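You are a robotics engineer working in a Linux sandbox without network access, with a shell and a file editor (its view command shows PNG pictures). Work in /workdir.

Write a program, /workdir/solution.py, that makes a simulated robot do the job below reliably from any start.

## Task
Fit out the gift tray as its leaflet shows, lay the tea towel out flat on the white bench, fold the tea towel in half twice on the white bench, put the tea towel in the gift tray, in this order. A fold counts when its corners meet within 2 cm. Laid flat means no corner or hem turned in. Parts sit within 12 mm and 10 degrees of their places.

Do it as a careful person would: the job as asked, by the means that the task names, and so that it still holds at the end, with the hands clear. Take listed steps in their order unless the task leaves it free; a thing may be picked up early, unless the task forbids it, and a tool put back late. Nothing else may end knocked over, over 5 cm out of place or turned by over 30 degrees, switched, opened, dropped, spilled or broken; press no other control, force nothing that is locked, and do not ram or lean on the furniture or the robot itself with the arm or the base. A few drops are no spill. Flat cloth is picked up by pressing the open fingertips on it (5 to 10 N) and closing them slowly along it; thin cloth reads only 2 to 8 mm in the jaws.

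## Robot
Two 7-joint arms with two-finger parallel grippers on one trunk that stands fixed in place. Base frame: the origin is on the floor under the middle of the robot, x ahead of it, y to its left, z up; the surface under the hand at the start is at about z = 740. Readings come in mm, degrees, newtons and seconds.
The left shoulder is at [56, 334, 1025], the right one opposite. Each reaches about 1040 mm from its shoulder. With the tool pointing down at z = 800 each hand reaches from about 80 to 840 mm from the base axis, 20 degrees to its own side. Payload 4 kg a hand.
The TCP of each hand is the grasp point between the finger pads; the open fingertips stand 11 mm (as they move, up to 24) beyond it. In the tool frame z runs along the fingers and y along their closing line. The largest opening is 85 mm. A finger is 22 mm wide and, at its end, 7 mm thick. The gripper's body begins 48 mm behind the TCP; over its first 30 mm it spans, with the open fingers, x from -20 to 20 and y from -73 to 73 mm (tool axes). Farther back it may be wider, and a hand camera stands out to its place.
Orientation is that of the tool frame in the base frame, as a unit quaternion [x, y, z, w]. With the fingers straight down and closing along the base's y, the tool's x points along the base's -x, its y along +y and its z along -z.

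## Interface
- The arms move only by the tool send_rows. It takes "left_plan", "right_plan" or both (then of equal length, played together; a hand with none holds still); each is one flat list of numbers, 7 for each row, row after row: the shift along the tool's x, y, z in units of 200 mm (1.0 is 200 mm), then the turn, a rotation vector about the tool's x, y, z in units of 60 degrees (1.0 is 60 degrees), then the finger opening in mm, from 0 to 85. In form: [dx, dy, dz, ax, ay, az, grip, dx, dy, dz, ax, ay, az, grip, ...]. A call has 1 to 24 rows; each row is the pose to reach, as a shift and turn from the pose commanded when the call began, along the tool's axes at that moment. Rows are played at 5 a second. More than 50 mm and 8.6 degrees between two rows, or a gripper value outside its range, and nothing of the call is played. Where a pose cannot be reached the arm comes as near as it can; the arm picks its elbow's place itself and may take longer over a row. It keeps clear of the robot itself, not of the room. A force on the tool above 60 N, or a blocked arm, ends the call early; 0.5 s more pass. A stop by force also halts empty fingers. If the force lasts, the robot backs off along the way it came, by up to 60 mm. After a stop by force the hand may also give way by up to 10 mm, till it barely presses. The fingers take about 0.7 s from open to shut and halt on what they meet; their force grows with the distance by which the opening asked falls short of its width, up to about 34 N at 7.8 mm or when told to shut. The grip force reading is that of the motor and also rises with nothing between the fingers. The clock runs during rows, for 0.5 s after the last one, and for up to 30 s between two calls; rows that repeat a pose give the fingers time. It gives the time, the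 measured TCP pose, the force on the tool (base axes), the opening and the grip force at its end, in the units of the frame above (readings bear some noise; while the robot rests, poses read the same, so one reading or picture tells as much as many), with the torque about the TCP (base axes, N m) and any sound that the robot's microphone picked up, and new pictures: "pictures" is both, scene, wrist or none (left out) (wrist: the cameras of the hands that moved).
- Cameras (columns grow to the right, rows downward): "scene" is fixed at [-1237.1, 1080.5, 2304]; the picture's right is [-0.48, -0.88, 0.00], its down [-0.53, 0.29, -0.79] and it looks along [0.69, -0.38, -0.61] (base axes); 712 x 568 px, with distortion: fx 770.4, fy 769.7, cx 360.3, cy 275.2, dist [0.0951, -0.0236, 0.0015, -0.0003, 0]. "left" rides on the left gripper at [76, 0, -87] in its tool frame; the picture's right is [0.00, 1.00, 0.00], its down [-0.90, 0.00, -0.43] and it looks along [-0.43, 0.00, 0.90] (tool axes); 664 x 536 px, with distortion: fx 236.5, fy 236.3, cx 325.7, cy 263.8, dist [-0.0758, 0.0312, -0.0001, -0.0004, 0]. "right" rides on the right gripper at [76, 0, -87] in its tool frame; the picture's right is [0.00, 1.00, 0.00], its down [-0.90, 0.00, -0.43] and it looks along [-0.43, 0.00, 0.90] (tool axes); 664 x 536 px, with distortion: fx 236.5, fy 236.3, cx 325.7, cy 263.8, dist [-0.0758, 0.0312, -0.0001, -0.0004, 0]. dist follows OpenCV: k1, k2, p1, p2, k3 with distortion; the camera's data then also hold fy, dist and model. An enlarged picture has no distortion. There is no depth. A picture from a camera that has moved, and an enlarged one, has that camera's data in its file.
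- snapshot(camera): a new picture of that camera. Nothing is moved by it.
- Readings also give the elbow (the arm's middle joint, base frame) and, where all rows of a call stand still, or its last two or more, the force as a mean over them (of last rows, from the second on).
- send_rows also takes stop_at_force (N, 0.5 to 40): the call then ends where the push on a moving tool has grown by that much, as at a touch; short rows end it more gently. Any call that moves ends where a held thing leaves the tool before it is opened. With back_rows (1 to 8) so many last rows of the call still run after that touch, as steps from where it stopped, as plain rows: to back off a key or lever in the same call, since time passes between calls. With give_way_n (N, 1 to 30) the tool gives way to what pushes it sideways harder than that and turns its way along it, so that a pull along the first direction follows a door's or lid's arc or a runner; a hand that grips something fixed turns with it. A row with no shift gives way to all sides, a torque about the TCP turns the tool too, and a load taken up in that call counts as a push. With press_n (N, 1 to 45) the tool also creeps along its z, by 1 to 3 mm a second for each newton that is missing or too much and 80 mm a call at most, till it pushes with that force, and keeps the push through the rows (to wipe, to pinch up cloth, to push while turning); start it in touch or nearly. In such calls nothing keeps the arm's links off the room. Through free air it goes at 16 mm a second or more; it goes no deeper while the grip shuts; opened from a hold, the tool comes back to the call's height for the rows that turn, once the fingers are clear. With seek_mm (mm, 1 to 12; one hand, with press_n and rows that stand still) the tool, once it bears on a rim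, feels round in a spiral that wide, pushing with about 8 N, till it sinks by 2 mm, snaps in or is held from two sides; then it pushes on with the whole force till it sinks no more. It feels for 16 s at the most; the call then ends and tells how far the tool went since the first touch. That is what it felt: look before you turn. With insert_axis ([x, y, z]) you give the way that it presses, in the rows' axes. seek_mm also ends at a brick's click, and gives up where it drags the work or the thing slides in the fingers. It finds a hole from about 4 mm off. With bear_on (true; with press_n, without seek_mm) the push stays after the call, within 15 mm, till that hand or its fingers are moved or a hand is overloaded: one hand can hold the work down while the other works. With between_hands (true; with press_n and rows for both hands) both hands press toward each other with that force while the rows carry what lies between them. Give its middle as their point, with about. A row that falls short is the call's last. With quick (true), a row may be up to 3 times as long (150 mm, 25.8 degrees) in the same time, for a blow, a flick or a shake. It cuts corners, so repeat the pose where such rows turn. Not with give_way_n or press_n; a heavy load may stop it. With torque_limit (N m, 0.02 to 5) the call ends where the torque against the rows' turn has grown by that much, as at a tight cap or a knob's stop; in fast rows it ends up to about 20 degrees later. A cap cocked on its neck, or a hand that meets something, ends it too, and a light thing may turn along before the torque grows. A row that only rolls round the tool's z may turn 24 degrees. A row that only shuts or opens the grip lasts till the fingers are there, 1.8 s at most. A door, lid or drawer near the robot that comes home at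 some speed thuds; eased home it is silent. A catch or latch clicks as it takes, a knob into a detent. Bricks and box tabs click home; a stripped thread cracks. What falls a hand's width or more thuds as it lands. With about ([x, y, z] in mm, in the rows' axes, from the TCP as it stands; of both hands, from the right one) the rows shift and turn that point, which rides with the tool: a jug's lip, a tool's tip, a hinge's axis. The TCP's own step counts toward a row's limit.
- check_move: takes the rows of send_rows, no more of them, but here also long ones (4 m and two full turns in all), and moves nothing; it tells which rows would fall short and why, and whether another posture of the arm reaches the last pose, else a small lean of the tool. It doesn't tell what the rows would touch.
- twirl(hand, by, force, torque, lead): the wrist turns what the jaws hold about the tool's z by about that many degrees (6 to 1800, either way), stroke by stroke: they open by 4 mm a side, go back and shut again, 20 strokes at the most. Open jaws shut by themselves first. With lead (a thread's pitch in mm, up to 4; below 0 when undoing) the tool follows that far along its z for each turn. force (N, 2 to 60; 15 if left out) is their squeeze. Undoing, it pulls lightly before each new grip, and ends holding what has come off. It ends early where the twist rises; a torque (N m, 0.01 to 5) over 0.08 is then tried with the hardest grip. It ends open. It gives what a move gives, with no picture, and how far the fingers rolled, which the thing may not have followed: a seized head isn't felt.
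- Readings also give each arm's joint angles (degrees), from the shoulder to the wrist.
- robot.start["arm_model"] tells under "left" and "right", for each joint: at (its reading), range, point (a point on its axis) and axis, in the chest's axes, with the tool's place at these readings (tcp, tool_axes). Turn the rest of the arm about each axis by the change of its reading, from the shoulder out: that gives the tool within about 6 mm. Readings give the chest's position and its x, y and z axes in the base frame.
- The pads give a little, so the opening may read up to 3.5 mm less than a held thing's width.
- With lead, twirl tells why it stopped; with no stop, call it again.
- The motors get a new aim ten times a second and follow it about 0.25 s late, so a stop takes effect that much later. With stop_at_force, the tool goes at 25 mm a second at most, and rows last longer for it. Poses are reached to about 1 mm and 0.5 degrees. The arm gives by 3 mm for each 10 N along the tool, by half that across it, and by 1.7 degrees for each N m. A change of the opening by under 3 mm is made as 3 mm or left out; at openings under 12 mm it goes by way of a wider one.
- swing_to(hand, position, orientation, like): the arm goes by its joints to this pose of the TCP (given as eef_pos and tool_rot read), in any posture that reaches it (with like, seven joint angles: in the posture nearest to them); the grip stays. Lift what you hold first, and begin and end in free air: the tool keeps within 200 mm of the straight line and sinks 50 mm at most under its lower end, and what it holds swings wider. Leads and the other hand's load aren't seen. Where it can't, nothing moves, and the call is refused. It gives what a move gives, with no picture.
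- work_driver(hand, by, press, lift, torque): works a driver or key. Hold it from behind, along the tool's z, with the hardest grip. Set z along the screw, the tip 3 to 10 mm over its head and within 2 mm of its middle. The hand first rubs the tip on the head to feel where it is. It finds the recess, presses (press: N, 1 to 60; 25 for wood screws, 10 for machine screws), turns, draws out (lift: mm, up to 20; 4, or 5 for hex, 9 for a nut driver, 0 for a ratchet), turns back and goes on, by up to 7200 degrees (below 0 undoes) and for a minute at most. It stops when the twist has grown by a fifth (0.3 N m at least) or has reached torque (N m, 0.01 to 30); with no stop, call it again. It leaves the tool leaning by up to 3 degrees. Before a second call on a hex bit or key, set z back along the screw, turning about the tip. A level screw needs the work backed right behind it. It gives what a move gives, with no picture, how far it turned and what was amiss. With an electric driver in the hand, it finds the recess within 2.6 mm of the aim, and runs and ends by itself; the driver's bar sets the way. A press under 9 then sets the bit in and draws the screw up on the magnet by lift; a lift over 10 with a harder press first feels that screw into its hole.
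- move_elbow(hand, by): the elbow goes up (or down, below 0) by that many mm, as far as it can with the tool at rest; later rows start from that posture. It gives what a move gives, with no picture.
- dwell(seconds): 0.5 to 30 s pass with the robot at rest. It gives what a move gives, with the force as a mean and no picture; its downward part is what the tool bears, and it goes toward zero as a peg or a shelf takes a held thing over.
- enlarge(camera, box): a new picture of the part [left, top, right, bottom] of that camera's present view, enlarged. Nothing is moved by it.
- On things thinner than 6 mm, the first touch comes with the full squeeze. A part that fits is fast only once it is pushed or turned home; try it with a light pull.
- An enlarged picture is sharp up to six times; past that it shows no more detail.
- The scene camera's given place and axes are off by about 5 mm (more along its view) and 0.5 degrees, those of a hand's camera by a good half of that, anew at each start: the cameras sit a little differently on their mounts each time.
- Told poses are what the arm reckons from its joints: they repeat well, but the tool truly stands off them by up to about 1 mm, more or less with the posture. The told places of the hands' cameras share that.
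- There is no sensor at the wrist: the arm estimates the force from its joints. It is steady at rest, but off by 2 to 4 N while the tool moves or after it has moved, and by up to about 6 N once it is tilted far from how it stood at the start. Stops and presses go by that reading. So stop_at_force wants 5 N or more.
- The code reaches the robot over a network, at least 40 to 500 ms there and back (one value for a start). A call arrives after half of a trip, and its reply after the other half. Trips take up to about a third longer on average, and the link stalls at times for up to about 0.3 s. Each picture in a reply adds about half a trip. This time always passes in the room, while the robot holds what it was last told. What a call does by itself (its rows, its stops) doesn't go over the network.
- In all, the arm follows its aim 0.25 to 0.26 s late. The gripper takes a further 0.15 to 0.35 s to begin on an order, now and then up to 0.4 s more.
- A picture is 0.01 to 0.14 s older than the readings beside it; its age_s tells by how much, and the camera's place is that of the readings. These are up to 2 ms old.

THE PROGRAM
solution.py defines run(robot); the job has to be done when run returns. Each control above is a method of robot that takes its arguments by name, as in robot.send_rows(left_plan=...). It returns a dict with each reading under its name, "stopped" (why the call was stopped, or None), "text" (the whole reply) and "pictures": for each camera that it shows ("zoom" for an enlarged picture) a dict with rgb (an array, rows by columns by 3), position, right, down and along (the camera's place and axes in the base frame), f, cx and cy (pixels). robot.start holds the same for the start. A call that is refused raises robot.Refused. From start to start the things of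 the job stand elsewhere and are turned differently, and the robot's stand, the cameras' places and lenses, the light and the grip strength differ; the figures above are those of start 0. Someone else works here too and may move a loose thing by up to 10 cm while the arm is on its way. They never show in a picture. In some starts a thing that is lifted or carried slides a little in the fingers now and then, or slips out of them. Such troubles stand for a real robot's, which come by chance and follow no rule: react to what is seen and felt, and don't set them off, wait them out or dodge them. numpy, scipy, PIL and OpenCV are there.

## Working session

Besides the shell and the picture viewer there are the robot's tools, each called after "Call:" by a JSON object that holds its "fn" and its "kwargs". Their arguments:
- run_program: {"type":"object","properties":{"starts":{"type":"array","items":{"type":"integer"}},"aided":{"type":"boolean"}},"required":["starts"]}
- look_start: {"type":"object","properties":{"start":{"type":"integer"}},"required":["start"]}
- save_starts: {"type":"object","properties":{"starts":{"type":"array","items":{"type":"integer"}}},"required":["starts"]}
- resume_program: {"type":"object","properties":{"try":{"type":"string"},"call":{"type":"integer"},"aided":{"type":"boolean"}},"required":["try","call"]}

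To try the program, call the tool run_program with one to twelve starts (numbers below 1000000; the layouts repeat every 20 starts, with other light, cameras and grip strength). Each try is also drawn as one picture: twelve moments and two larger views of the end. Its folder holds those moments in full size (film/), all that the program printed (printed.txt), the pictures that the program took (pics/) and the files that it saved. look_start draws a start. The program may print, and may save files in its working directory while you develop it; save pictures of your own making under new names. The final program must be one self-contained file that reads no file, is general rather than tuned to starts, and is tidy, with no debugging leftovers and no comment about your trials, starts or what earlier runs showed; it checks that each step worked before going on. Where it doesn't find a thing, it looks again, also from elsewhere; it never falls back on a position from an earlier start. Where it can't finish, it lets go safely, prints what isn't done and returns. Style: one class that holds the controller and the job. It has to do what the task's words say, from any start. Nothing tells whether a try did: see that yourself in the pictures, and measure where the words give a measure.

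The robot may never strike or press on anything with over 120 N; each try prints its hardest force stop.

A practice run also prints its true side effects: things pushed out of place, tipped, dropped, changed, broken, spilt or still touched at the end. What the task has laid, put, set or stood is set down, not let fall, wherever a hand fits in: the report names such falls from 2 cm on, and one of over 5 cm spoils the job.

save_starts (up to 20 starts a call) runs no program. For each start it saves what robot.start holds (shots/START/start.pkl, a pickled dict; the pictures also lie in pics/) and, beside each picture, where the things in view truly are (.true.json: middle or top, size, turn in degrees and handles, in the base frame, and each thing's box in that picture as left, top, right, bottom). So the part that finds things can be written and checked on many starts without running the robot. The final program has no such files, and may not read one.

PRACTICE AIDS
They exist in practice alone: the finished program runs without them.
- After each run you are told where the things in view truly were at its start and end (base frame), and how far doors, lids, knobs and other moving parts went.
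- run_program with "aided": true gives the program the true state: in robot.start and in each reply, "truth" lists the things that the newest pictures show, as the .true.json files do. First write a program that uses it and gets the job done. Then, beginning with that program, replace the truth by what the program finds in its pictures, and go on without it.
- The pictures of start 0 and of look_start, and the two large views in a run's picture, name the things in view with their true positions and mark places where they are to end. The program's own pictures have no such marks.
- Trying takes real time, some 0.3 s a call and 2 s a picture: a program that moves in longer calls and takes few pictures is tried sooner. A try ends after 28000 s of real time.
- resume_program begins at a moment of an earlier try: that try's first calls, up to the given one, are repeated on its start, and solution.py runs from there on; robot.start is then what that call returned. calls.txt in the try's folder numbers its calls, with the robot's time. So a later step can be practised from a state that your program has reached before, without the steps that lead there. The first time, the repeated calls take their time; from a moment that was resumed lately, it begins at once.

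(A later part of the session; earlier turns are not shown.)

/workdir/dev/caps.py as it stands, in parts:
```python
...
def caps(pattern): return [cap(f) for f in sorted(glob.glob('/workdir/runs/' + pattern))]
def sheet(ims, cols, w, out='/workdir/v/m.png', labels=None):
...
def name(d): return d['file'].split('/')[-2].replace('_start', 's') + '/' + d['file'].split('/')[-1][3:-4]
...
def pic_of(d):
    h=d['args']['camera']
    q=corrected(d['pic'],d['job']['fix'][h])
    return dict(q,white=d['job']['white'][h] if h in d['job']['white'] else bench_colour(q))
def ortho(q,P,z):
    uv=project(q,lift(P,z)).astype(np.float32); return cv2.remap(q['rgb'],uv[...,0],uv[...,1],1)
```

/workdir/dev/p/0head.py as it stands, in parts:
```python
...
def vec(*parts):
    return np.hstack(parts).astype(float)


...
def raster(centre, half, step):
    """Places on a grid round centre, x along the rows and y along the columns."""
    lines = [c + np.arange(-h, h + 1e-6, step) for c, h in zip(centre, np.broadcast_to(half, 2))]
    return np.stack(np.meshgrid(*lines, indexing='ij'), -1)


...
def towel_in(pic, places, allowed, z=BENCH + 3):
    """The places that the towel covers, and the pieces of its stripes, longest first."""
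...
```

View /workdir/v/m.png

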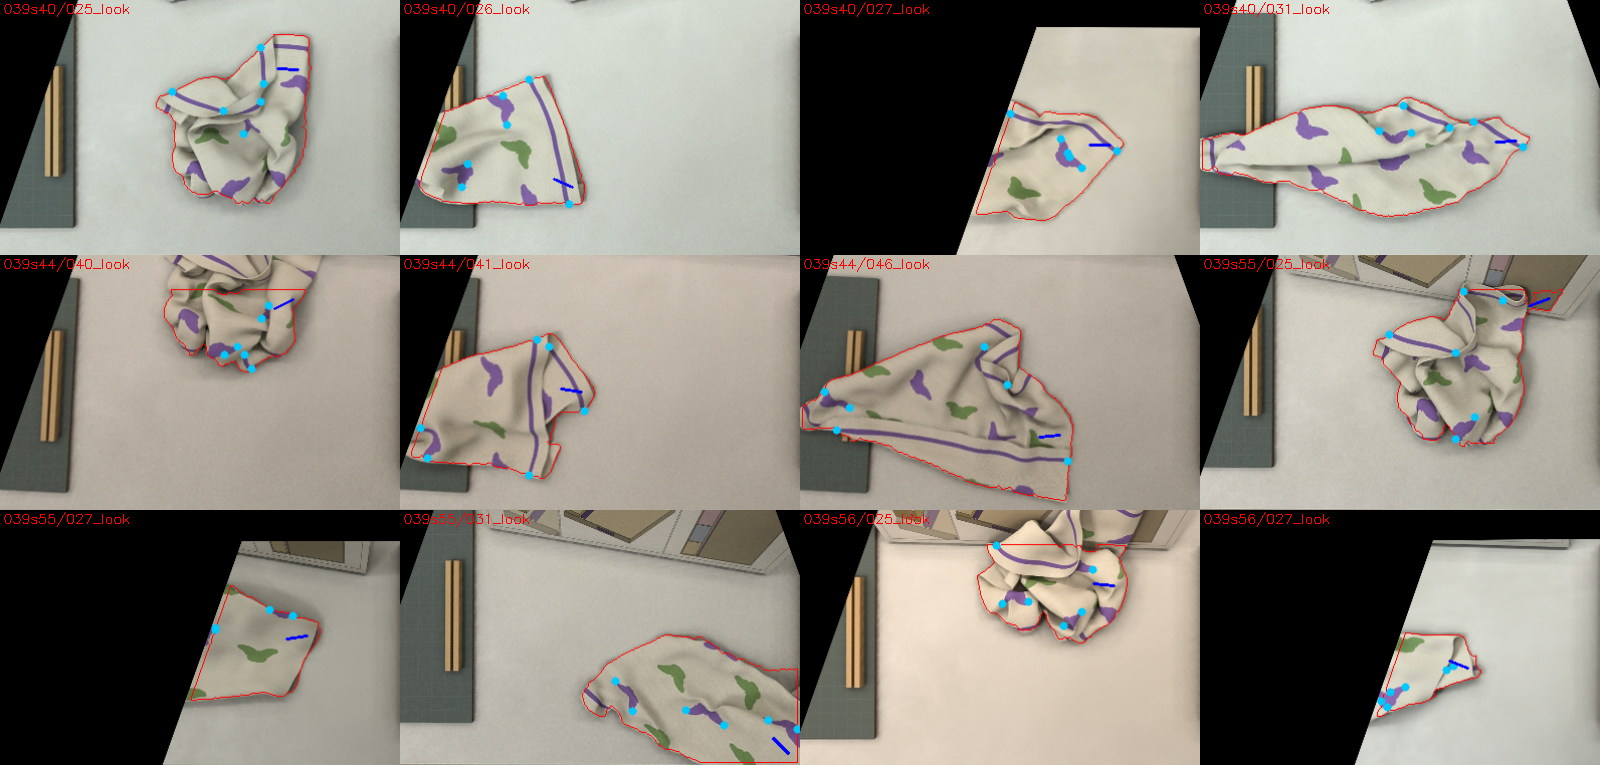

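Call:
{"fn": "run_program", "kwargs": {"starts": [0,1,3,5,12,16], "aided": true}}

```text
start 0: the program ran to its end; ended at 526 s after 192 calls; force stops 0; side effects: none; picture: runs/040_start0/film.png
truly, at the start (base frame, mm): purple card divider middle [435.0, 565.0, 767.0], turned -90.0 degrees; pink notelet box middle [294.0, 671.0, 767.0], turned 38.0 degrees; blue seal box middle [546.0, 678.0, 767.0], turned -105.0 degrees; yellow peg box middle [435.0, 655.0, 767.0], turned 71.0 degrees; tea towel middle [421.0, 298.0, 757.0], its own corners [[379.0, 374.0, 741.0], [311.0, 245.0, 741.0], [547.0, 250.0, 741.0], [455.0, 422.0, 741.0]], 27% lying open; white bench top [630.0, 230.0, 740.0], turned -90.0 degrees; gift tray top [430.0, -112.0, 744.0], turned -90.0 degrees; gift tray middle [430.0, -80.0, 755.0], turned -90.0 degrees; gift set leaflet middle [752.0, 215.0, 873.0], turned -77.0 degrees; gift parts board middle [435.0, 610.0, 748.0], turned -90.0 degrees
truly, at the end (base frame, mm): purple card divider middle [429.0, -10.0, 765.0], turned -90.0 degrees; pink notelet box middle [506.0, 25.0, 765.0], turned 90.0 degrees; blue seal box middle [414.0, 25.0, 765.0], turned -90.0 degrees; yellow peg box middle [339.0, 25.0, 765.0], turned 90.0 degrees; tea towel middle [387.0, 522.0, 761.0], its own corners [[382.0, 690.0, 746.0], [400.0, 703.0, 747.0], [409.0, 453.0, 741.0], [523.0, 431.0, 755.0]], 34% lying open; white bench top [630.0, 230.0, 740.0], turned -90.0 degrees; gift tray top [431.0, -112.0, 744.0], turned -90.0 degrees; gift parts board middle [435.0, 610.0, 748.0], turned -90.0 degrees; gift set leaflet middle [752.0, 215.0, 873.0], turned -77.0 degrees; gift tray middle [430.0, -80.0, 755.0], turned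 -90.0 degrees

start 1: the program ran to its end; ended at 440 s after 162 calls; force stops 0; side effects: none; picture: runs/040_start1/film.png
truly, at the start (base frame, mm): purple card divider middle [385.0, 515.0, 767.0], turned -90.0 degrees; pink notelet box middle [223.0, 636.0, 766.0], turned 0.0 degrees; blue seal box middle [555.0, 630.0, 766.0], turned -89.0 degrees; yellow peg box middle [328.0, 617.0, 767.0], turned 101.0 degrees; tea towel middle [463.0, 239.0, 758.0], its own corners [[431.0, 316.0, 741.0], [356.0, 193.0, 741.0], [577.0, 201.0, 764.0], [492.0, 347.0, 741.0]], 26% lying open; white bench top [580.0, 180.0, 740.0], turned -90.0 degrees; gift tray top [380.0, -162.0, 744.0], turned -90.0 degrees; gift set leaflet middle [674.0, 243.0, 873.0], turned -102.0 degrees; gift tray middle [380.0, -130.0, 755.0], turned -90.0 degrees; gift parts board middle [385.0, 560.0, 748.0], turned -90.0 degrees
truly, at the end (base frame, mm): purple card divider middle [380.0, -60.0, 765.0], turned -89.0 degrees; pink notelet box middle [457.0, -26.0, 765.0], turned 90.0 degrees; blue seal box middle [364.0, -26.0, 765.0], turned -90.0 degrees; yellow peg box middle [289.0, -27.0, 765.0], turned 91.0 degrees; tea towel middle [372.0, 244.0, 757.0], its own corners [[317.0, 273.0, 758.0], [249.0, 157.0, 742.0], [450.0, 54.0, 745.0], [353.0, 303.0, 741.0]], 36% lying open; white bench top [580.0, 180.0, 740.0], turned -90.0 degrees; gift tray top [381.0, -162.0, 744.0], turned -90.0 degrees; gift set leaflet middle [674.0, 243.0, 873.0], turned -102.0 degrees; gift parts board middle [385.0, 560.0, 748.0], turned -90.0 degrees; gift tray middle [381.0, -130.0, 755.0], turned -90.0 degrees

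start 3: the program ran to its end; ended at 304 s after 140 calls; force stops 0; side effects: none; picture: runs/040_start3/film.png
truly, at the start (base frame, mm): purple card divider middle [390.0, 653.0, 767.0], turned -90.0 degrees; pink notelet box middle [252.0, 717.0, 767.0], turned -72.0 degrees; blue seal box middle [549.0, 777.0, 766.0], turned 9.0 degrees; yellow peg box middle [455.0, 711.0, 767.0], turned -50.0 degrees; tea towel middle [476.0, 426.0, 760.0], its own corners [[461.0, 511.0, 741.0], [356.0, 417.0, 741.0], [591.0, 390.0, 754.0], [513.0, 546.0, 756.0]], 27% lying open; white bench top [580.0, 330.0, 740.0], turned -90.0 degrees; gift tray top [380.0, -12.0, 744.0], turned -90.0 degrees; gift tray middle [380.0, 20.0, 755.0], turned -90.0 degrees; gift set leaflet middle [683.0, 383.0, 873.0], turned -98.0 degrees; gift parts board middle [390.0, 698.0, 748.0], turned -90.0 degrees
truly, at the end (base frame, mm): purple card divider middle [381.0, 91.0, 765.0], turned -90.0 degrees; pink notelet box middle [459.0, 125.0, 765.0], turned -90.0 degrees; blue seal box middle [364.0, 125.0, 765.0], turned 90.0 degrees; yellow peg box middle [294.0, 125.0, 765.0], turned -89.0 degrees; tea towel middle [385.0, 434.0, 769.0], its own corners [[398.0, 410.0, 741.0], [385.0, 393.0, 759.0], [394.0, 474.0, 785.0], [337.0, 428.0, 741.0]], 12% lying open; white bench top [580.0, 330.0, 740.0], turned -90.0 degrees; gift tray top [382.0, -11.0, 744.0], turned -90.0 degrees; gift parts board middle [390.0, 698.0, 748.0], turned -90.0 degrees; gift set leaflet middle [683.0, 383.0, 873.0], turned -98.0 degrees; gift tray middle [382.0, 20.0, 755.0], turned -90.0 degrees

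start 5: the program ran to its end; ended at 657 s after 265 calls; force stops 0; side effects: none; picture: runs/040_start5/film.png
truly, at the start (base frame, mm): purple card divider middle [485.0, 558.0, 767.0], turned -89.0 degrees; pink notelet box middle [344.0, 643.0, 767.0], turned -121.0 degrees; blue seal box middle [580.0, 651.0, 767.0], turned -179.0 degrees; yellow peg box middle [496.0, 635.0, 767.0], turned -89.0 degrees; tea towel middle [596.0, 299.0, 759.0], its own corners [[564.0, 374.0, 741.0], [488.0, 253.0, 741.0], [711.0, 249.0, 745.0], [645.0, 415.0, 741.0]], 26% lying open; white bench top [680.0, 230.0, 740.0], turned -90.0 degrees; gift tray top [480.0, -112.0, 744.0], turned -90.0 degrees; gift tray middle [480.0, -80.0, 755.0], turned -90.0 degrees; gift set leaflet middle [805.0, 221.0, 873.0], turned -99.0 degrees; gift parts board middle [485.0, 603.0, 748.0], turned -89.0 degrees
truly, at the end (base frame, mm): purple card divider middle [480.0, -10.0, 765.0], turned -90.0 degrees; pink notelet box middle [557.0, 24.0, 765.0], turned -90.0 degrees; blue seal box middle [464.0, 24.0, 765.0], turned -90.0 degrees; yellow peg box middle [389.0, 23.0, 765.0], turned -90.0 degrees; tea towel middle [497.0, 290.0, 750.0], its own corners [[394.0, 342.0, 741.0], [372.0, 262.0, 741.0], [612.0, 113.0, 762.0], [475.0, 253.0, 742.0]], 30% lying open; white bench top [680.0, 230.0, 740.0], turned -90.0 degrees; gift tray top [481.0, -112.0, 744.0], turned -90.0 degrees; gift parts board middle [485.0, 603.0, 748.0], turned -89.0 degrees; gift set leaflet middle [805.0, 221.0, 873.0], turned -99.0 degrees; gift tray middle [481.0, -80.0, 755.0], turned -90.0 degrees

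start 12: the program ran to its end; ended at 566 s after 188 calls; force stops 0; side effects: none; picture: runs/040_start12/film.png
truly, at the start (base frame, mm): purple card divider middle [423.0, 514.0, 767.0], turned -91.0 degrees; pink notelet box middle [304.0, 635.0, 767.0], turned -45.0 degrees; blue seal box middle [513.0, 581.0, 767.0], turned -169.0 degrees; yellow peg box middle [414.0, 640.0, 766.0], turned 117.0 degrees; tea towel middle [542.0, 261.0, 760.0], its own corners [[508.0, 332.0, 741.0], [424.0, 210.0, 741.0], [653.0, 229.0, 798.0], [583.0, 386.0, 741.0]], 27% lying open; white bench top [630.0, 180.0, 740.0], turned -90.0 degrees; gift tray top [430.0, -162.0, 744.0], turned -90.0 degrees; gift set leaflet middle [712.0, 171.0, 873.0], turned -98.0 degrees; gift tray middle [430.0, -130.0, 755.0], turned -90.0 degrees; gift parts board middle [424.0, 559.0, 748.0], turned -91.0 degrees
truly, at the end (base frame, mm): purple card divider middle [433.0, -61.0, 765.0], turned -91.0 degrees; pink notelet box middle [508.0, -29.0, 765.0], turned -91.0 degrees; blue seal box middle [415.0, -28.0, 765.0], turned -91.0 degrees; yellow peg box middle [343.0, -27.0, 765.0], turned 89.0 degrees; tea towel middle [404.0, 488.0, 761.0], its own corners [[402.0, 534.0, 760.0], [385.0, 328.0, 741.0], [326.0, 455.0, 759.0], [451.0, 488.0, 764.0]], 23% lying open; white bench top [630.0, 180.0, 740.0], turned -90.0 degrees; gift tray top [432.0, -163.0, 744.0], turned -91.0 degrees; gift parts board middle [424.0, 558.0, 748.0], turned -91.0 degrees; gift set leaflet middle [712.0, 171.0, 873.0], turned -98.0 degrees; gift tray middle [433.0, -131.0, 755.0], turned -91.0 degrees

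start 16: the program ran to its end; ended at 350 s after 168 calls; force stops 0; side effects: none; picture: runs/040_start16/film.png
truly, at the start (base frame, mm): purple card divider middle [435.0, 615.0, 767.0], turned -90.0 degrees; pink notelet box middle [276.0, 703.0, 767.0], turned 21.0 degrees; blue seal box middle [567.0, 671.0, 767.0], turned -117.0 degrees; yellow peg box middle [453.0, 716.0, 767.0], turned 135.0 degrees; tea towel middle [518.0, 319.0, 766.0], its own corners [[494.0, 394.0, 741.0], [421.0, 271.0, 741.0], [613.0, 277.0, 836.0], [558.0, 426.0, 741.0]], 23% lying open; gift tray top [430.0, -62.0, 744.0], turned -90.0 degrees; gift tray middle [430.0, -30.0, 755.0], turned -90.0 degrees; gift set leaflet middle [660.0, 361.0, 873.0], turned -91.0 degrees; gift parts board middle [435.0, 660.0, 748.0], turned -90.0 degrees
truly, at the end (base frame, mm): purple card divider middle [429.0, 39.0, 765.0], turned -90.0 degrees; pink notelet box middle [504.0, 72.0, 765.0], turned 90.0 degrees; blue seal box middle [411.0, 72.0, 765.0], turned -90.0 degrees; yellow peg box middle [343.0, 168.0, 765.0], turned -77.0 degrees; tea towel middle [451.0, 367.0, 762.0], its own corners [[420.0, 311.0, 741.0], [410.0, 321.0, 741.0], [455.0, 345.0, 741.0], [435.0, 401.0, 741.0]], 16% lying open; gift tray top [428.0, -63.0, 744.0], turned -90.0 degrees; gift set leaflet middle [660.0, 361.0, 873.0], turned -91.0 degrees; gift parts board middle [435.0, 660.0, 748.0], turned -90.0 degrees; gift tray middle [428.0, -31.0, 755.0], turned -90.0 degrees
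```

```bash
cd /workdir/runs; for s in 0 3 16; do echo "== $s"; sed -n '/^END/,$p' 040_start$s/log.txt | cut -c1-190 | head -34; done
```

```text
== 0
END t 205.9 -90.0 ('div', [-1, 70, 10], 0) ('pink', [76, 105, 10], 0) ('blue', [-16, 105, 10], 0) ('yellow', [-91, 105, 10], 0)
bench -199.0 484.0
#98 t215 look l [187 246] [210. 219.] a0.0 g50 [81, 56] | open 0.27 [[147, 316, 1], [79, 187, 1], [315, 192, 1], [223, 364, 1]]
#100   pinch l [ 98 235] y175 c1:51 w [3.1] apart 744
#105 t243 look r [149 401] [186.9 140.1] a-21.5 g33 [171, 27] | open 0.29 [23, 104, 131, 140, 124, 154] foot [  0. 380.]
#110   pinch l [189 329] y277 c3:25 w [0.0] apart 827
#112 t265 put_down () -> None
#116 t276 look l [152 445] [207.8 225.7] a-22.5 g57 [167, 26] | open 0.31 [23, 104, 137, 139, 123, 159]
#118   pinch l [ 86 395] y181 c2:54 w [4.8] apart 894
#123 t300 look r [166 389] [205.  149.5] a-21.6 g68 [149, 30] | open 0.31 [[133, 310, 1], [90, 414, 1], [152, 634, 32], [73, 565, 9]] foot [  0. 380.]
#127   pinch l [141 333] y245 c0:23 w [2.1] apart 833
#133 t335 look r [174 337] [183.5 321.7] a3.9 g64 [162, 32] | open 0.45 [[165, 650, 44], [151, 301, 1], [190, 186, 6], [119, 404, 1]]
#135   pinch r [237 193] y289 c2:47 w [2.3] apart 441
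      stretch 431 -> 481 [-0.9  0.4  0.9  1.1  1.2  1.6  1.9  2.9]
#148 t376 look r [236 233] [239.4 427.6] a30.1 g113 [322, 176] | open 0.57 [[243, 522, 38], [153, 137, 21], [271, -1, 9], [56, 314, 1]]
#150   pinch r [165 148] y203 c1:15 w [0.0] apart 358
#154 t400 put_down () -> None
#158 t407 look l [234 183] [190.2 318.8] a15.2 g84 [108, 84] | open 0.32 [[144, 255, 37], [142, 158, 14], [276, 20, 5], [179, 304, 12]]
#160   pinch l [121 289] y164 c0:40 w [2.7] apart 790
#165 t436 look r [160 385] [196.  243.7] a39.4 g65 [98, 43] | open 0.36 [[55, 380, 7], [159, 231, 14], [151, 348, 1], [158, 578, 34]] foot [  0. 380.]
#170   pinch l [160 254] y256 c1:22 w [1.7] apart 758
   #171 stopped: stopped in row 18 (left hand): the held thing left the tool; the commanded pose is now the measured one
#173 t465 put_down () -> None
#176 t468 look l [184 234] [274.1 185.8] a42.3 g78 [83, 50] | open 0.26 [16, 115, 216, 145, 137, 218]
#178   pinch l [ 54 189] y202 c0:15 w [4.0] apart 708
#184 t499 look r [166 385] [229.2 156.7] a-21.6 g66 [192, 32] | open 0.31 [14, 116, 293, 252, 247, 296] foot [  0. 380.]
#189   pinch l [155 325] y266 c2:73 w [8.4] apart 825
   #190 stopped: stopped in row 4 (left hand): the held thing left the tool; the commanded pose is now the measured one
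#192 t526 put_down () -> None
STUCK the tea towel isn't laid flat
== 3
END t 196.2 -90.0 ('div', [-1, 71, 10], 0) ('pink', [77, 105, 10], 0) ('blue', [-18, 105, 10], 0) ('yellow', [-88, 105, 10], 0)
bench -199.0 474.00000000000006
#103 t204 look l [237 273] [111. 204.] a0.0 g54 [38, 34] | open 0.27 [[277, 356, 1], [172, 262, 1], [407, 235, 14], [329, 391, 16]]
#105   pinch l [196 259] y187 c1:24 w [4.1] apart 855
   #106 short left [ 348.  191. 1280.] for [ 348.  125. 1324.] [ 22.   6.  -4.  57.   0. 118.  53.]
#110 t227 put_down () -> None
#113 t230 look l [213 238] [154.5 157.5] a0.0 g37 [43, 33] | open 0.16 [35, 61, 84, 65, 82, 87]
#115   pinch l [152 248] y195 c1:8 w [3.6] apart 848
   #116 short left [ 349.  189. 1280.] for [ 348.  125. 1324.] [ 25.   6.  -1.  57.  -0. 117.  53.]
#120 t252 put_down () -> None
#123 t255 look l [215 228] [153.  138.8] a4.8 g44 [40, 34] | open 0.12 [48, 26, 44, 36, 70, 28]
#125   pinch l [154 247] y169 c3:17 w [11.2] apart 845
   #126 short left [ 348.  185. 1279.] for [ 348.  125. 1324.] [ 26.   6.  -1.  56.   0. 118.  55.]
#130 t278 put_down () -> None
#133 t281 look l [209 244] [158.3 158.8] a-36.5 g36 [78, 23] | open 0.14 [115, 29, 26, 129, 43, 135]
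#135   pinch l [152 228] y184 c2:32 w [6.0] apart 827
   #136 short left [ 350.  180. 1278.] for [ 348.  125. 1324.] [ 26.   7.  -1.  56.   0. 118.  52.]
#140 t303 put_down () -> None
STUCK the tea towel isn't laid flat
== 16
END t 235.9 -90.0 ('div', [1, 70, 10], 0) ('pink', [76, 103, 10], 0) ('blue', [-17, 103, 10], 0) ('yellow', [-85, 199, 10], 90)
bench -197.0 486.0
#131 t247 look l [241 223] [102.  217.5] a0.0 g43 [39, 33] | open 0.23 [[263, 290, 1], [190, 167, 1], [382, 173, 96], [327, 322, 1]]
#133   pinch l [206 179] y193 c1:19 w [5.1] apart 730
   #134 short left [ 399.  163. 1249.] for [ 395.   74. 1324.] [ 27.  15.   2.  51.   0. 118.  44.]
#138 t270 put_down () -> None
#141 t273 look l [203 271] [119.2 192.1] a7.7 g34 [46, 43] | open 0.14 [10, 49, 75, 38, 42, 68]
#143   pinch l [162 262] y181 c1:11 w [7.5] apart 807
   #144 short left [ 394.  173. 1259.] for [ 395.   74. 1324.] [ 26.  13.   2.  52.  -1. 118.  50.]
#148 t294 put_down () -> None
#151 t297 look l [206 259] [164. 168.] a23.2 g42 [55, 54] | open 0.16 [31, 17, 99, 101, 91, 105]
#153   pinch l [123 287] y172 c1:20 w [3.6] apart 835
   #154 short left [ 394.  180. 1260.] for [ 395.   74. 1324.] [ 22.  13.  -2.  52.   0. 118.  52.]
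#158 t322 put_down () -> None
#161 t324 look l [220 265] [164.9 146.8] a-37.1 g46 [120, 46] | open 0.14 [42, 40, 77, 58, 39, 79]
#163   pinch l [142 253] y196 c1:28 w [2.4] apart 802
   #164 short left [ 397.  177. 1254.] for [ 395.   74. 1324.] [ 24.  14.  -0.  52.   0. 117.  46.]
#168 t350 put_down () -> None
STUCK the tea towel isn't laid flat
```

```bash
cd /workdir/runs; for s in 1 5 12; do echo "== $s"; sed -n '/^END/,$p' 040_start$s/log.txt | cut -c1-170 | sed 's/; the commanded.*//' | grep -v put_down | head -38; done; cd ../dev; cat > lk.py <<'E'
import sys
from caps import *
ims=[];lab=[]
D=sum([caps(p+'/cap*look*') for p in sys.argv[1].split(',')],[])
if len(sys.argv)>2: D=eval('D'+sys.argv[2]) if sys.argv[2][0]=='[' else [d for d in D if d['call'] in eval(sys.argv[2])]
cols=int(sys.argv[3]) if len(sys.argv)>3 else 5
for d in D:
    q=pic_of(d); j=d['job']; P=raster((j['edge']+190,j['side']+300),(190,298),1.5)
    cl,st=towel_in(q,P,P[...,0]<j['edge']+np.polyval(j['foot'],P[...,1]-j['side'])+4); im=ortho(q,P,743).copy()
    def px(p): return tuple(int(v) for v in np.round((p-P[0,0])/1.5)[::-1])
    if len(cl):
        m=np.zeros(P.shape[:2],bool); m[tuple(np.round((cl-P[0,0])/1.5).astype(int).T)]=1; im[m&~ndimage.binary_erosion(m)]=(255,0,0)
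    for c in d['truth']['tea towel']['own_corners']: cv2.circle(im,px(vec(c[:2])),4,(0,120,255),1)
    ims.append(im[::-1,::-1]); lab.append(name(d)[3:].split('/')[0]+' #%d'%d['call'])
sheet(ims[:30],cols,1600//cols,labels=lab)
E
python3 lk.py 040_start0,040_start1,040_start5
```

```text
== 1
END t 217.5 -90.0 ('div', [-1, 70, 10], 0) ('pink', [76, 104, 10], 0) ('blue', [-17, 104, 10], 0) ('yellow', [-92, 103, 10], 0)
bench -199.0 484.0
#100 t229 look l [234 243] [117. 195.] a0.0 g44 [23, 23] | open 0.26 [[248, 309, 1], [173, 186, 1], [394, 194, 24], [309, 340, 1]]
#102   pinch l [191 201] y193 c1:23 w [10.8] apart 661
#108 t255 look r [139 394] [175.6 171.5] a-21.3 g59 [138, 37] | open 0.32 [[151, 446, 1], [163, 636, 21], [102, 382, 1], [174, 282, 4]] foot [ 21.  342.1]
#113   pinch l [169 305] y270 c3:23 w [0.0] apart 758
#119 t291 look l [151 437] [174.3 285.9] a-14.7 g60 [130, 47] | open 0.33 [[151, 444, 1], [171, 654, 12], [102, 383, 1], [159, 276, 4]]
#121   pinch l [ 73 410] y189 c2:39 w [2.8] apart 870
#127 t317 look r [150 387] [221.8 186.4] a-21.5 g77 [213, 29] | open 0.33 [[101, 294, 1], [271, 431, 1], [160, 604, 31], [177, 488, 7]] foot [ 21.  342.1]
#132   pinch l [109 317] y247 c0:23 w [2.3] apart 776
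   #135 stopped: stopped in row 24 (left hand): the held thing left the tool
#141 t367 look l [158 328] [147.1 473.8] a9.0 g83 [419, 31] | open 0.37 [[140, 558, 7], [104, 161, 6], [171, 81, 1], [110, 308, 1]]
#143   pinch l [155 558] y130 c0:14 r [113 176] y217 c1:17 w [8.5, 0.0] apart 383
   #144 stopped: stopped in row 3 (left hand): the held thing left the tool
#148 t397 look l [161 327] [149.4 467.5] a5.0 g68 [397, 30] | open 0.38 [[142, 564, 11], [91, 165, 1], [171, 83, 1], [110, 309, 1]]
#150   pinch l [166 540] y125 c0:34 r [112 182] y209 c1:26 w [2.8, 1.2] apart 360
      stretch 350 -> 384 [-0.5  0.5  0.2  1.4  1.4  3.5]
   #158 stopped: stopped in row 22 (right hand): the held thing left the tool
STUCK the tea towel isn't laid flat
== 5
END t 193.3 -90.0 ('div', [-1, 70, 10], 0) ('pink', [76, 104, 10], 0) ('blue', [-17, 104, 10], 0) ('yellow', [-92, 103, 10], 0)
bench -199.0 478.00000000000006
#104 t201 look l [249 255] [ 87. 180.] a0.0 g48 [29, 25] | open 0.26 [[283, 319, 1], [207, 198, 1], [430, 194, 5], [364, 360, 1]]
#106   pinch l [222 211] y199 c1:20 w [7.3] apart 719
#112 t228 look r [151 407] [209.4 172.6] a-20.6 g43 [188, 59] | open 0.3 [[112, 441, 17], [164, 644, 44], [106, 373, 1], [184, 310, 3]] foot [  0. 380.]
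#116   pinch l [164 326] y250 c3:25 w [0.0] apart 822
#122 t260 look l [156 440] [189.7 261.1] a-6.7 g50 [189, 61] | open 0.32 [[114, 439, 15], [157, 653, 6], [106, 373, 1], [188, 309, 3]]
#124   pinch l [ 70 388] y205 c2:38 w [3.6] apart 883
#130 t283 look r [150 336] [166.5 326.4] a-11.6 g82 [77, 69] | open 0.4 [[83, 173, 1], [253, 370, 1], [163, 601, 27], [116, 392, 1]] foot [  0. 380.]
#135   pinch l [ 85 194] y260 c0:21 w [2.5] apart 698
#141 t322 look r [130 348] [258.7 309.2] a16.8 g130 [250, 220] | open 0.5 [[166, 651, 44], [294, 250, 10], [64, 164, 7], [108, 352, 3]]
#143   pinch r [ 59 178] y240 c2:14 w [2.0] apart 462
      stretch 452 -> 510 [1.  1.2 2.1 2.5 1.9 3.6 4.  3.4 4.1]
#157 t356 look r [268 251] [302.1 348.4] a-30.3 g182 [322, 89] | open 0.52 [[239, 553, 40], [61, 191, 1], [307, 27, 18], [278, 269, 13]]
#159   pinch r [ 80 192] y193 c1:19 w [2.0] apart 373
   #165 stopped: stopped in row 3 (right hand): the held thing left the tool
      stretch 362 -> 388 [1.  2.2 1.4 1.8 1.5]
#174 t394 look l [221 302] [225.7 176. ] a-1.8 g54 [90, 72] | open 0.22 [[158, 240, 53], [254, 242, 9], [334, 215, 19], [226, 343, 34]]
#176   pinch l [126 339] y180 c3:99 w [4.5] apart 835
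#181 t417 look r [141 452] [214.3 103.1] a-23.8 g38 [55, 45] | open 0.23 [[75, 440, 14], [155, 415, 10], [216, 362, 1], [153, 548, 52]] foot [  0. 380.]
#186   pinch l [209 382] y282 c2:20 w [2.5] apart 878
#192 t461 look r [185 334] [149.8 357.1] a5.1 g92 [253, 40] | open 0.36 [[257, 155, 5], [120, 394, 10], [165, 655, 32], [153, 238, 12]]
#194   pinch r [240 173] y290 c0:24 w [2.8] apart 459
      stretch 449 -> 507 [1.3 2.1 3.6 2.5 2.2 2.7 3.7 3.3 3.6]
#208 t497 look r [189 250] [224.7 456.6] a10.8 g144 [327, 110] | open 0.55 [[328, 30, 14], [54, 332, 16], [241, 554, 27], [100, 174, 1]]
#210   pinch r [123 181] y201 c3:24 w [2.0] apart 365
   #216 stopped: stopped in row 3 (right hand): the held thing left the tool
      stretch 354 -> 380 [1.5 1.9 1.9 2.5 2.7]
#226 t539 look l [220 289] [204.8 183.8] a-0.5 g67 [72, 48] | open 0.18 [[310, 190, 4], [223, 252, 4], [147, 263, 21], [288, 263, 19]]
#228   pinch l [133 225] y193 c2:39 w [6.4] apart 727
#233 t566 look r [159 393] [139.9 270. ] a2.4 g45 [181, 82] | open 0.3 [[215, 241, 4], [120, 577, 15], [149, 502, 79], [93, 278, 1]] foot [  0. 380.]
#238   pinch l [211 270] y276 c0:25 w [2.8] apart 773
#244 t605 look r [166 330] [115.8 364.1] a3.2 g51 [85, 85] | open 0.3 [[165, 650, 44], [187, 321, 2], [177, 140, 1], [122, 386, 24]]
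#246   pinch r [182 161] y249 c2:22 w [3.1] apart 466
      stretch 456 -> 506 [2.9 2.1 2.4 2.3 2.2 2.8 3.7 2.9]
#259 t633 look r [198 251] [221.7 440. ] a12.0 g119 [399, 71] | open 0.55 [[239, 548, 38], [98, 180, 1], [334, 31, 23], [52, 328, 6]]
#261   pinch r [118 183] y192 c1:20 w [0.8] apart 363
   #262 short left [520. 582. 884.] for [520. 582. 883.] [-38.  39. -16.  84.  11.  59. 110.]
== 12
END t 222.8 -91.0 ('div', [0, 70, 10], 0) ('pink', [75, 102, 10], 0) ('blue', [-18, 103, 10], 0) ('yellow', [-90, 104, 10], 0)
bench -201.0 484.0
#99 t233 look l [243 224] [ 98.1 114. ] a0.0 g36 [29, 22] | open 0.27 [[277, 327, 1], [193, 205, 1], [422, 224, 58], [352, 381, 1]]
#101   pinch l [211 213] y204 c1:19 w [3.1] apart 670
#107 t263 look r [152 311] [260.3 334.1] a-16.0 g99 [161, 103] | open 0.6 [[238, 284, 1], [155, 652, 38], [246, 436, 1], [60, 150, 1]] foot [ 13.  361.3]
#111   pinch l [ 69 168] y246 c3:20 w [0.0] apart 640
#116 t294 look l [ 96 335] [150.2 365.1] a-19.1 g72 [151, 38] | open 0.61 [[237, 280, 3], [147, 650, 5], [245, 434, 1], [55, 144, 1]]
#118   pinch l [ 32 285] y179 c3:143 w [4.1] apart 752
#124 t323 look r [164 391] [178.1 151.6] a-21.8 g59 [130, 87] | open 0.25 [[127, 343, 3], [229, 282, 13], [201, 392, 18], [154, 542, 9]] foot [ 13.  361.3]
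#129   pinch l [207 304] y293 c1:31 w [2.4] apart 755
#135 t367 look r [152 343] [288.7 295.1] a21.3 g103 [166, 121] | open 0.6 [[307, 276, 1], [164, 651, 47], [278, 383, 1], [68, 151, 1]]
#137   pinch r [ 77 171] y244 c3:22 w [0.0] apart 465
#145 t403 look l [162 269] [286.3 181. ] a-0.7 g94 [159, 152] | open 0.3 [[314, 304, 1], [209, 182, 20], [265, 322, 15], [68, 173, 1]]
#147   pinch l [ 35 307] y178 c3:138 w [4.1] apart 772
#153 t432 look r [198 382] [283.3 148.2] a-21.5 g73 [168, 34] | open 0.32 [[150, 311, 1], [320, 295, 11], [129, 386, 18], [152, 527, 13]] foot [ 14.  359.4]
#158   pinch l [303 318] y299 c1:28 w [3.7] apart 773
#164 t478 look r [150 344] [224.4 332.5] a38.3 g86 [246, 33] | open 0.5 [[133, 256, 1], [171, 654, 27], [199, 429, 1], [168, 144, 9]]
#166   pinch r [167 165] y259 c3:21 w [0.0] apart 462
#174 t510 look l [181 252] [213.9 162.5] a41.3 g47 [59, 57] | open 0.22 [34, 156, 120, 104, 82, 89]
#176   pinch l [ 92 248] y164 c1:38 w [3.7] apart 707
#181 t538 look r [152 399] [125.3 143.1] a-21.8 g52 [92, 32] | open 0.22 [[170, 534, 22], [167, 316, 1], [95, 454, 22], [219, 490, 27]] foot [ 13.  361.3]
#186   pinch l [174 329] y276 c1:15 w [0.0] apart 778
STUCK the tea towel isn't laid flat
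```

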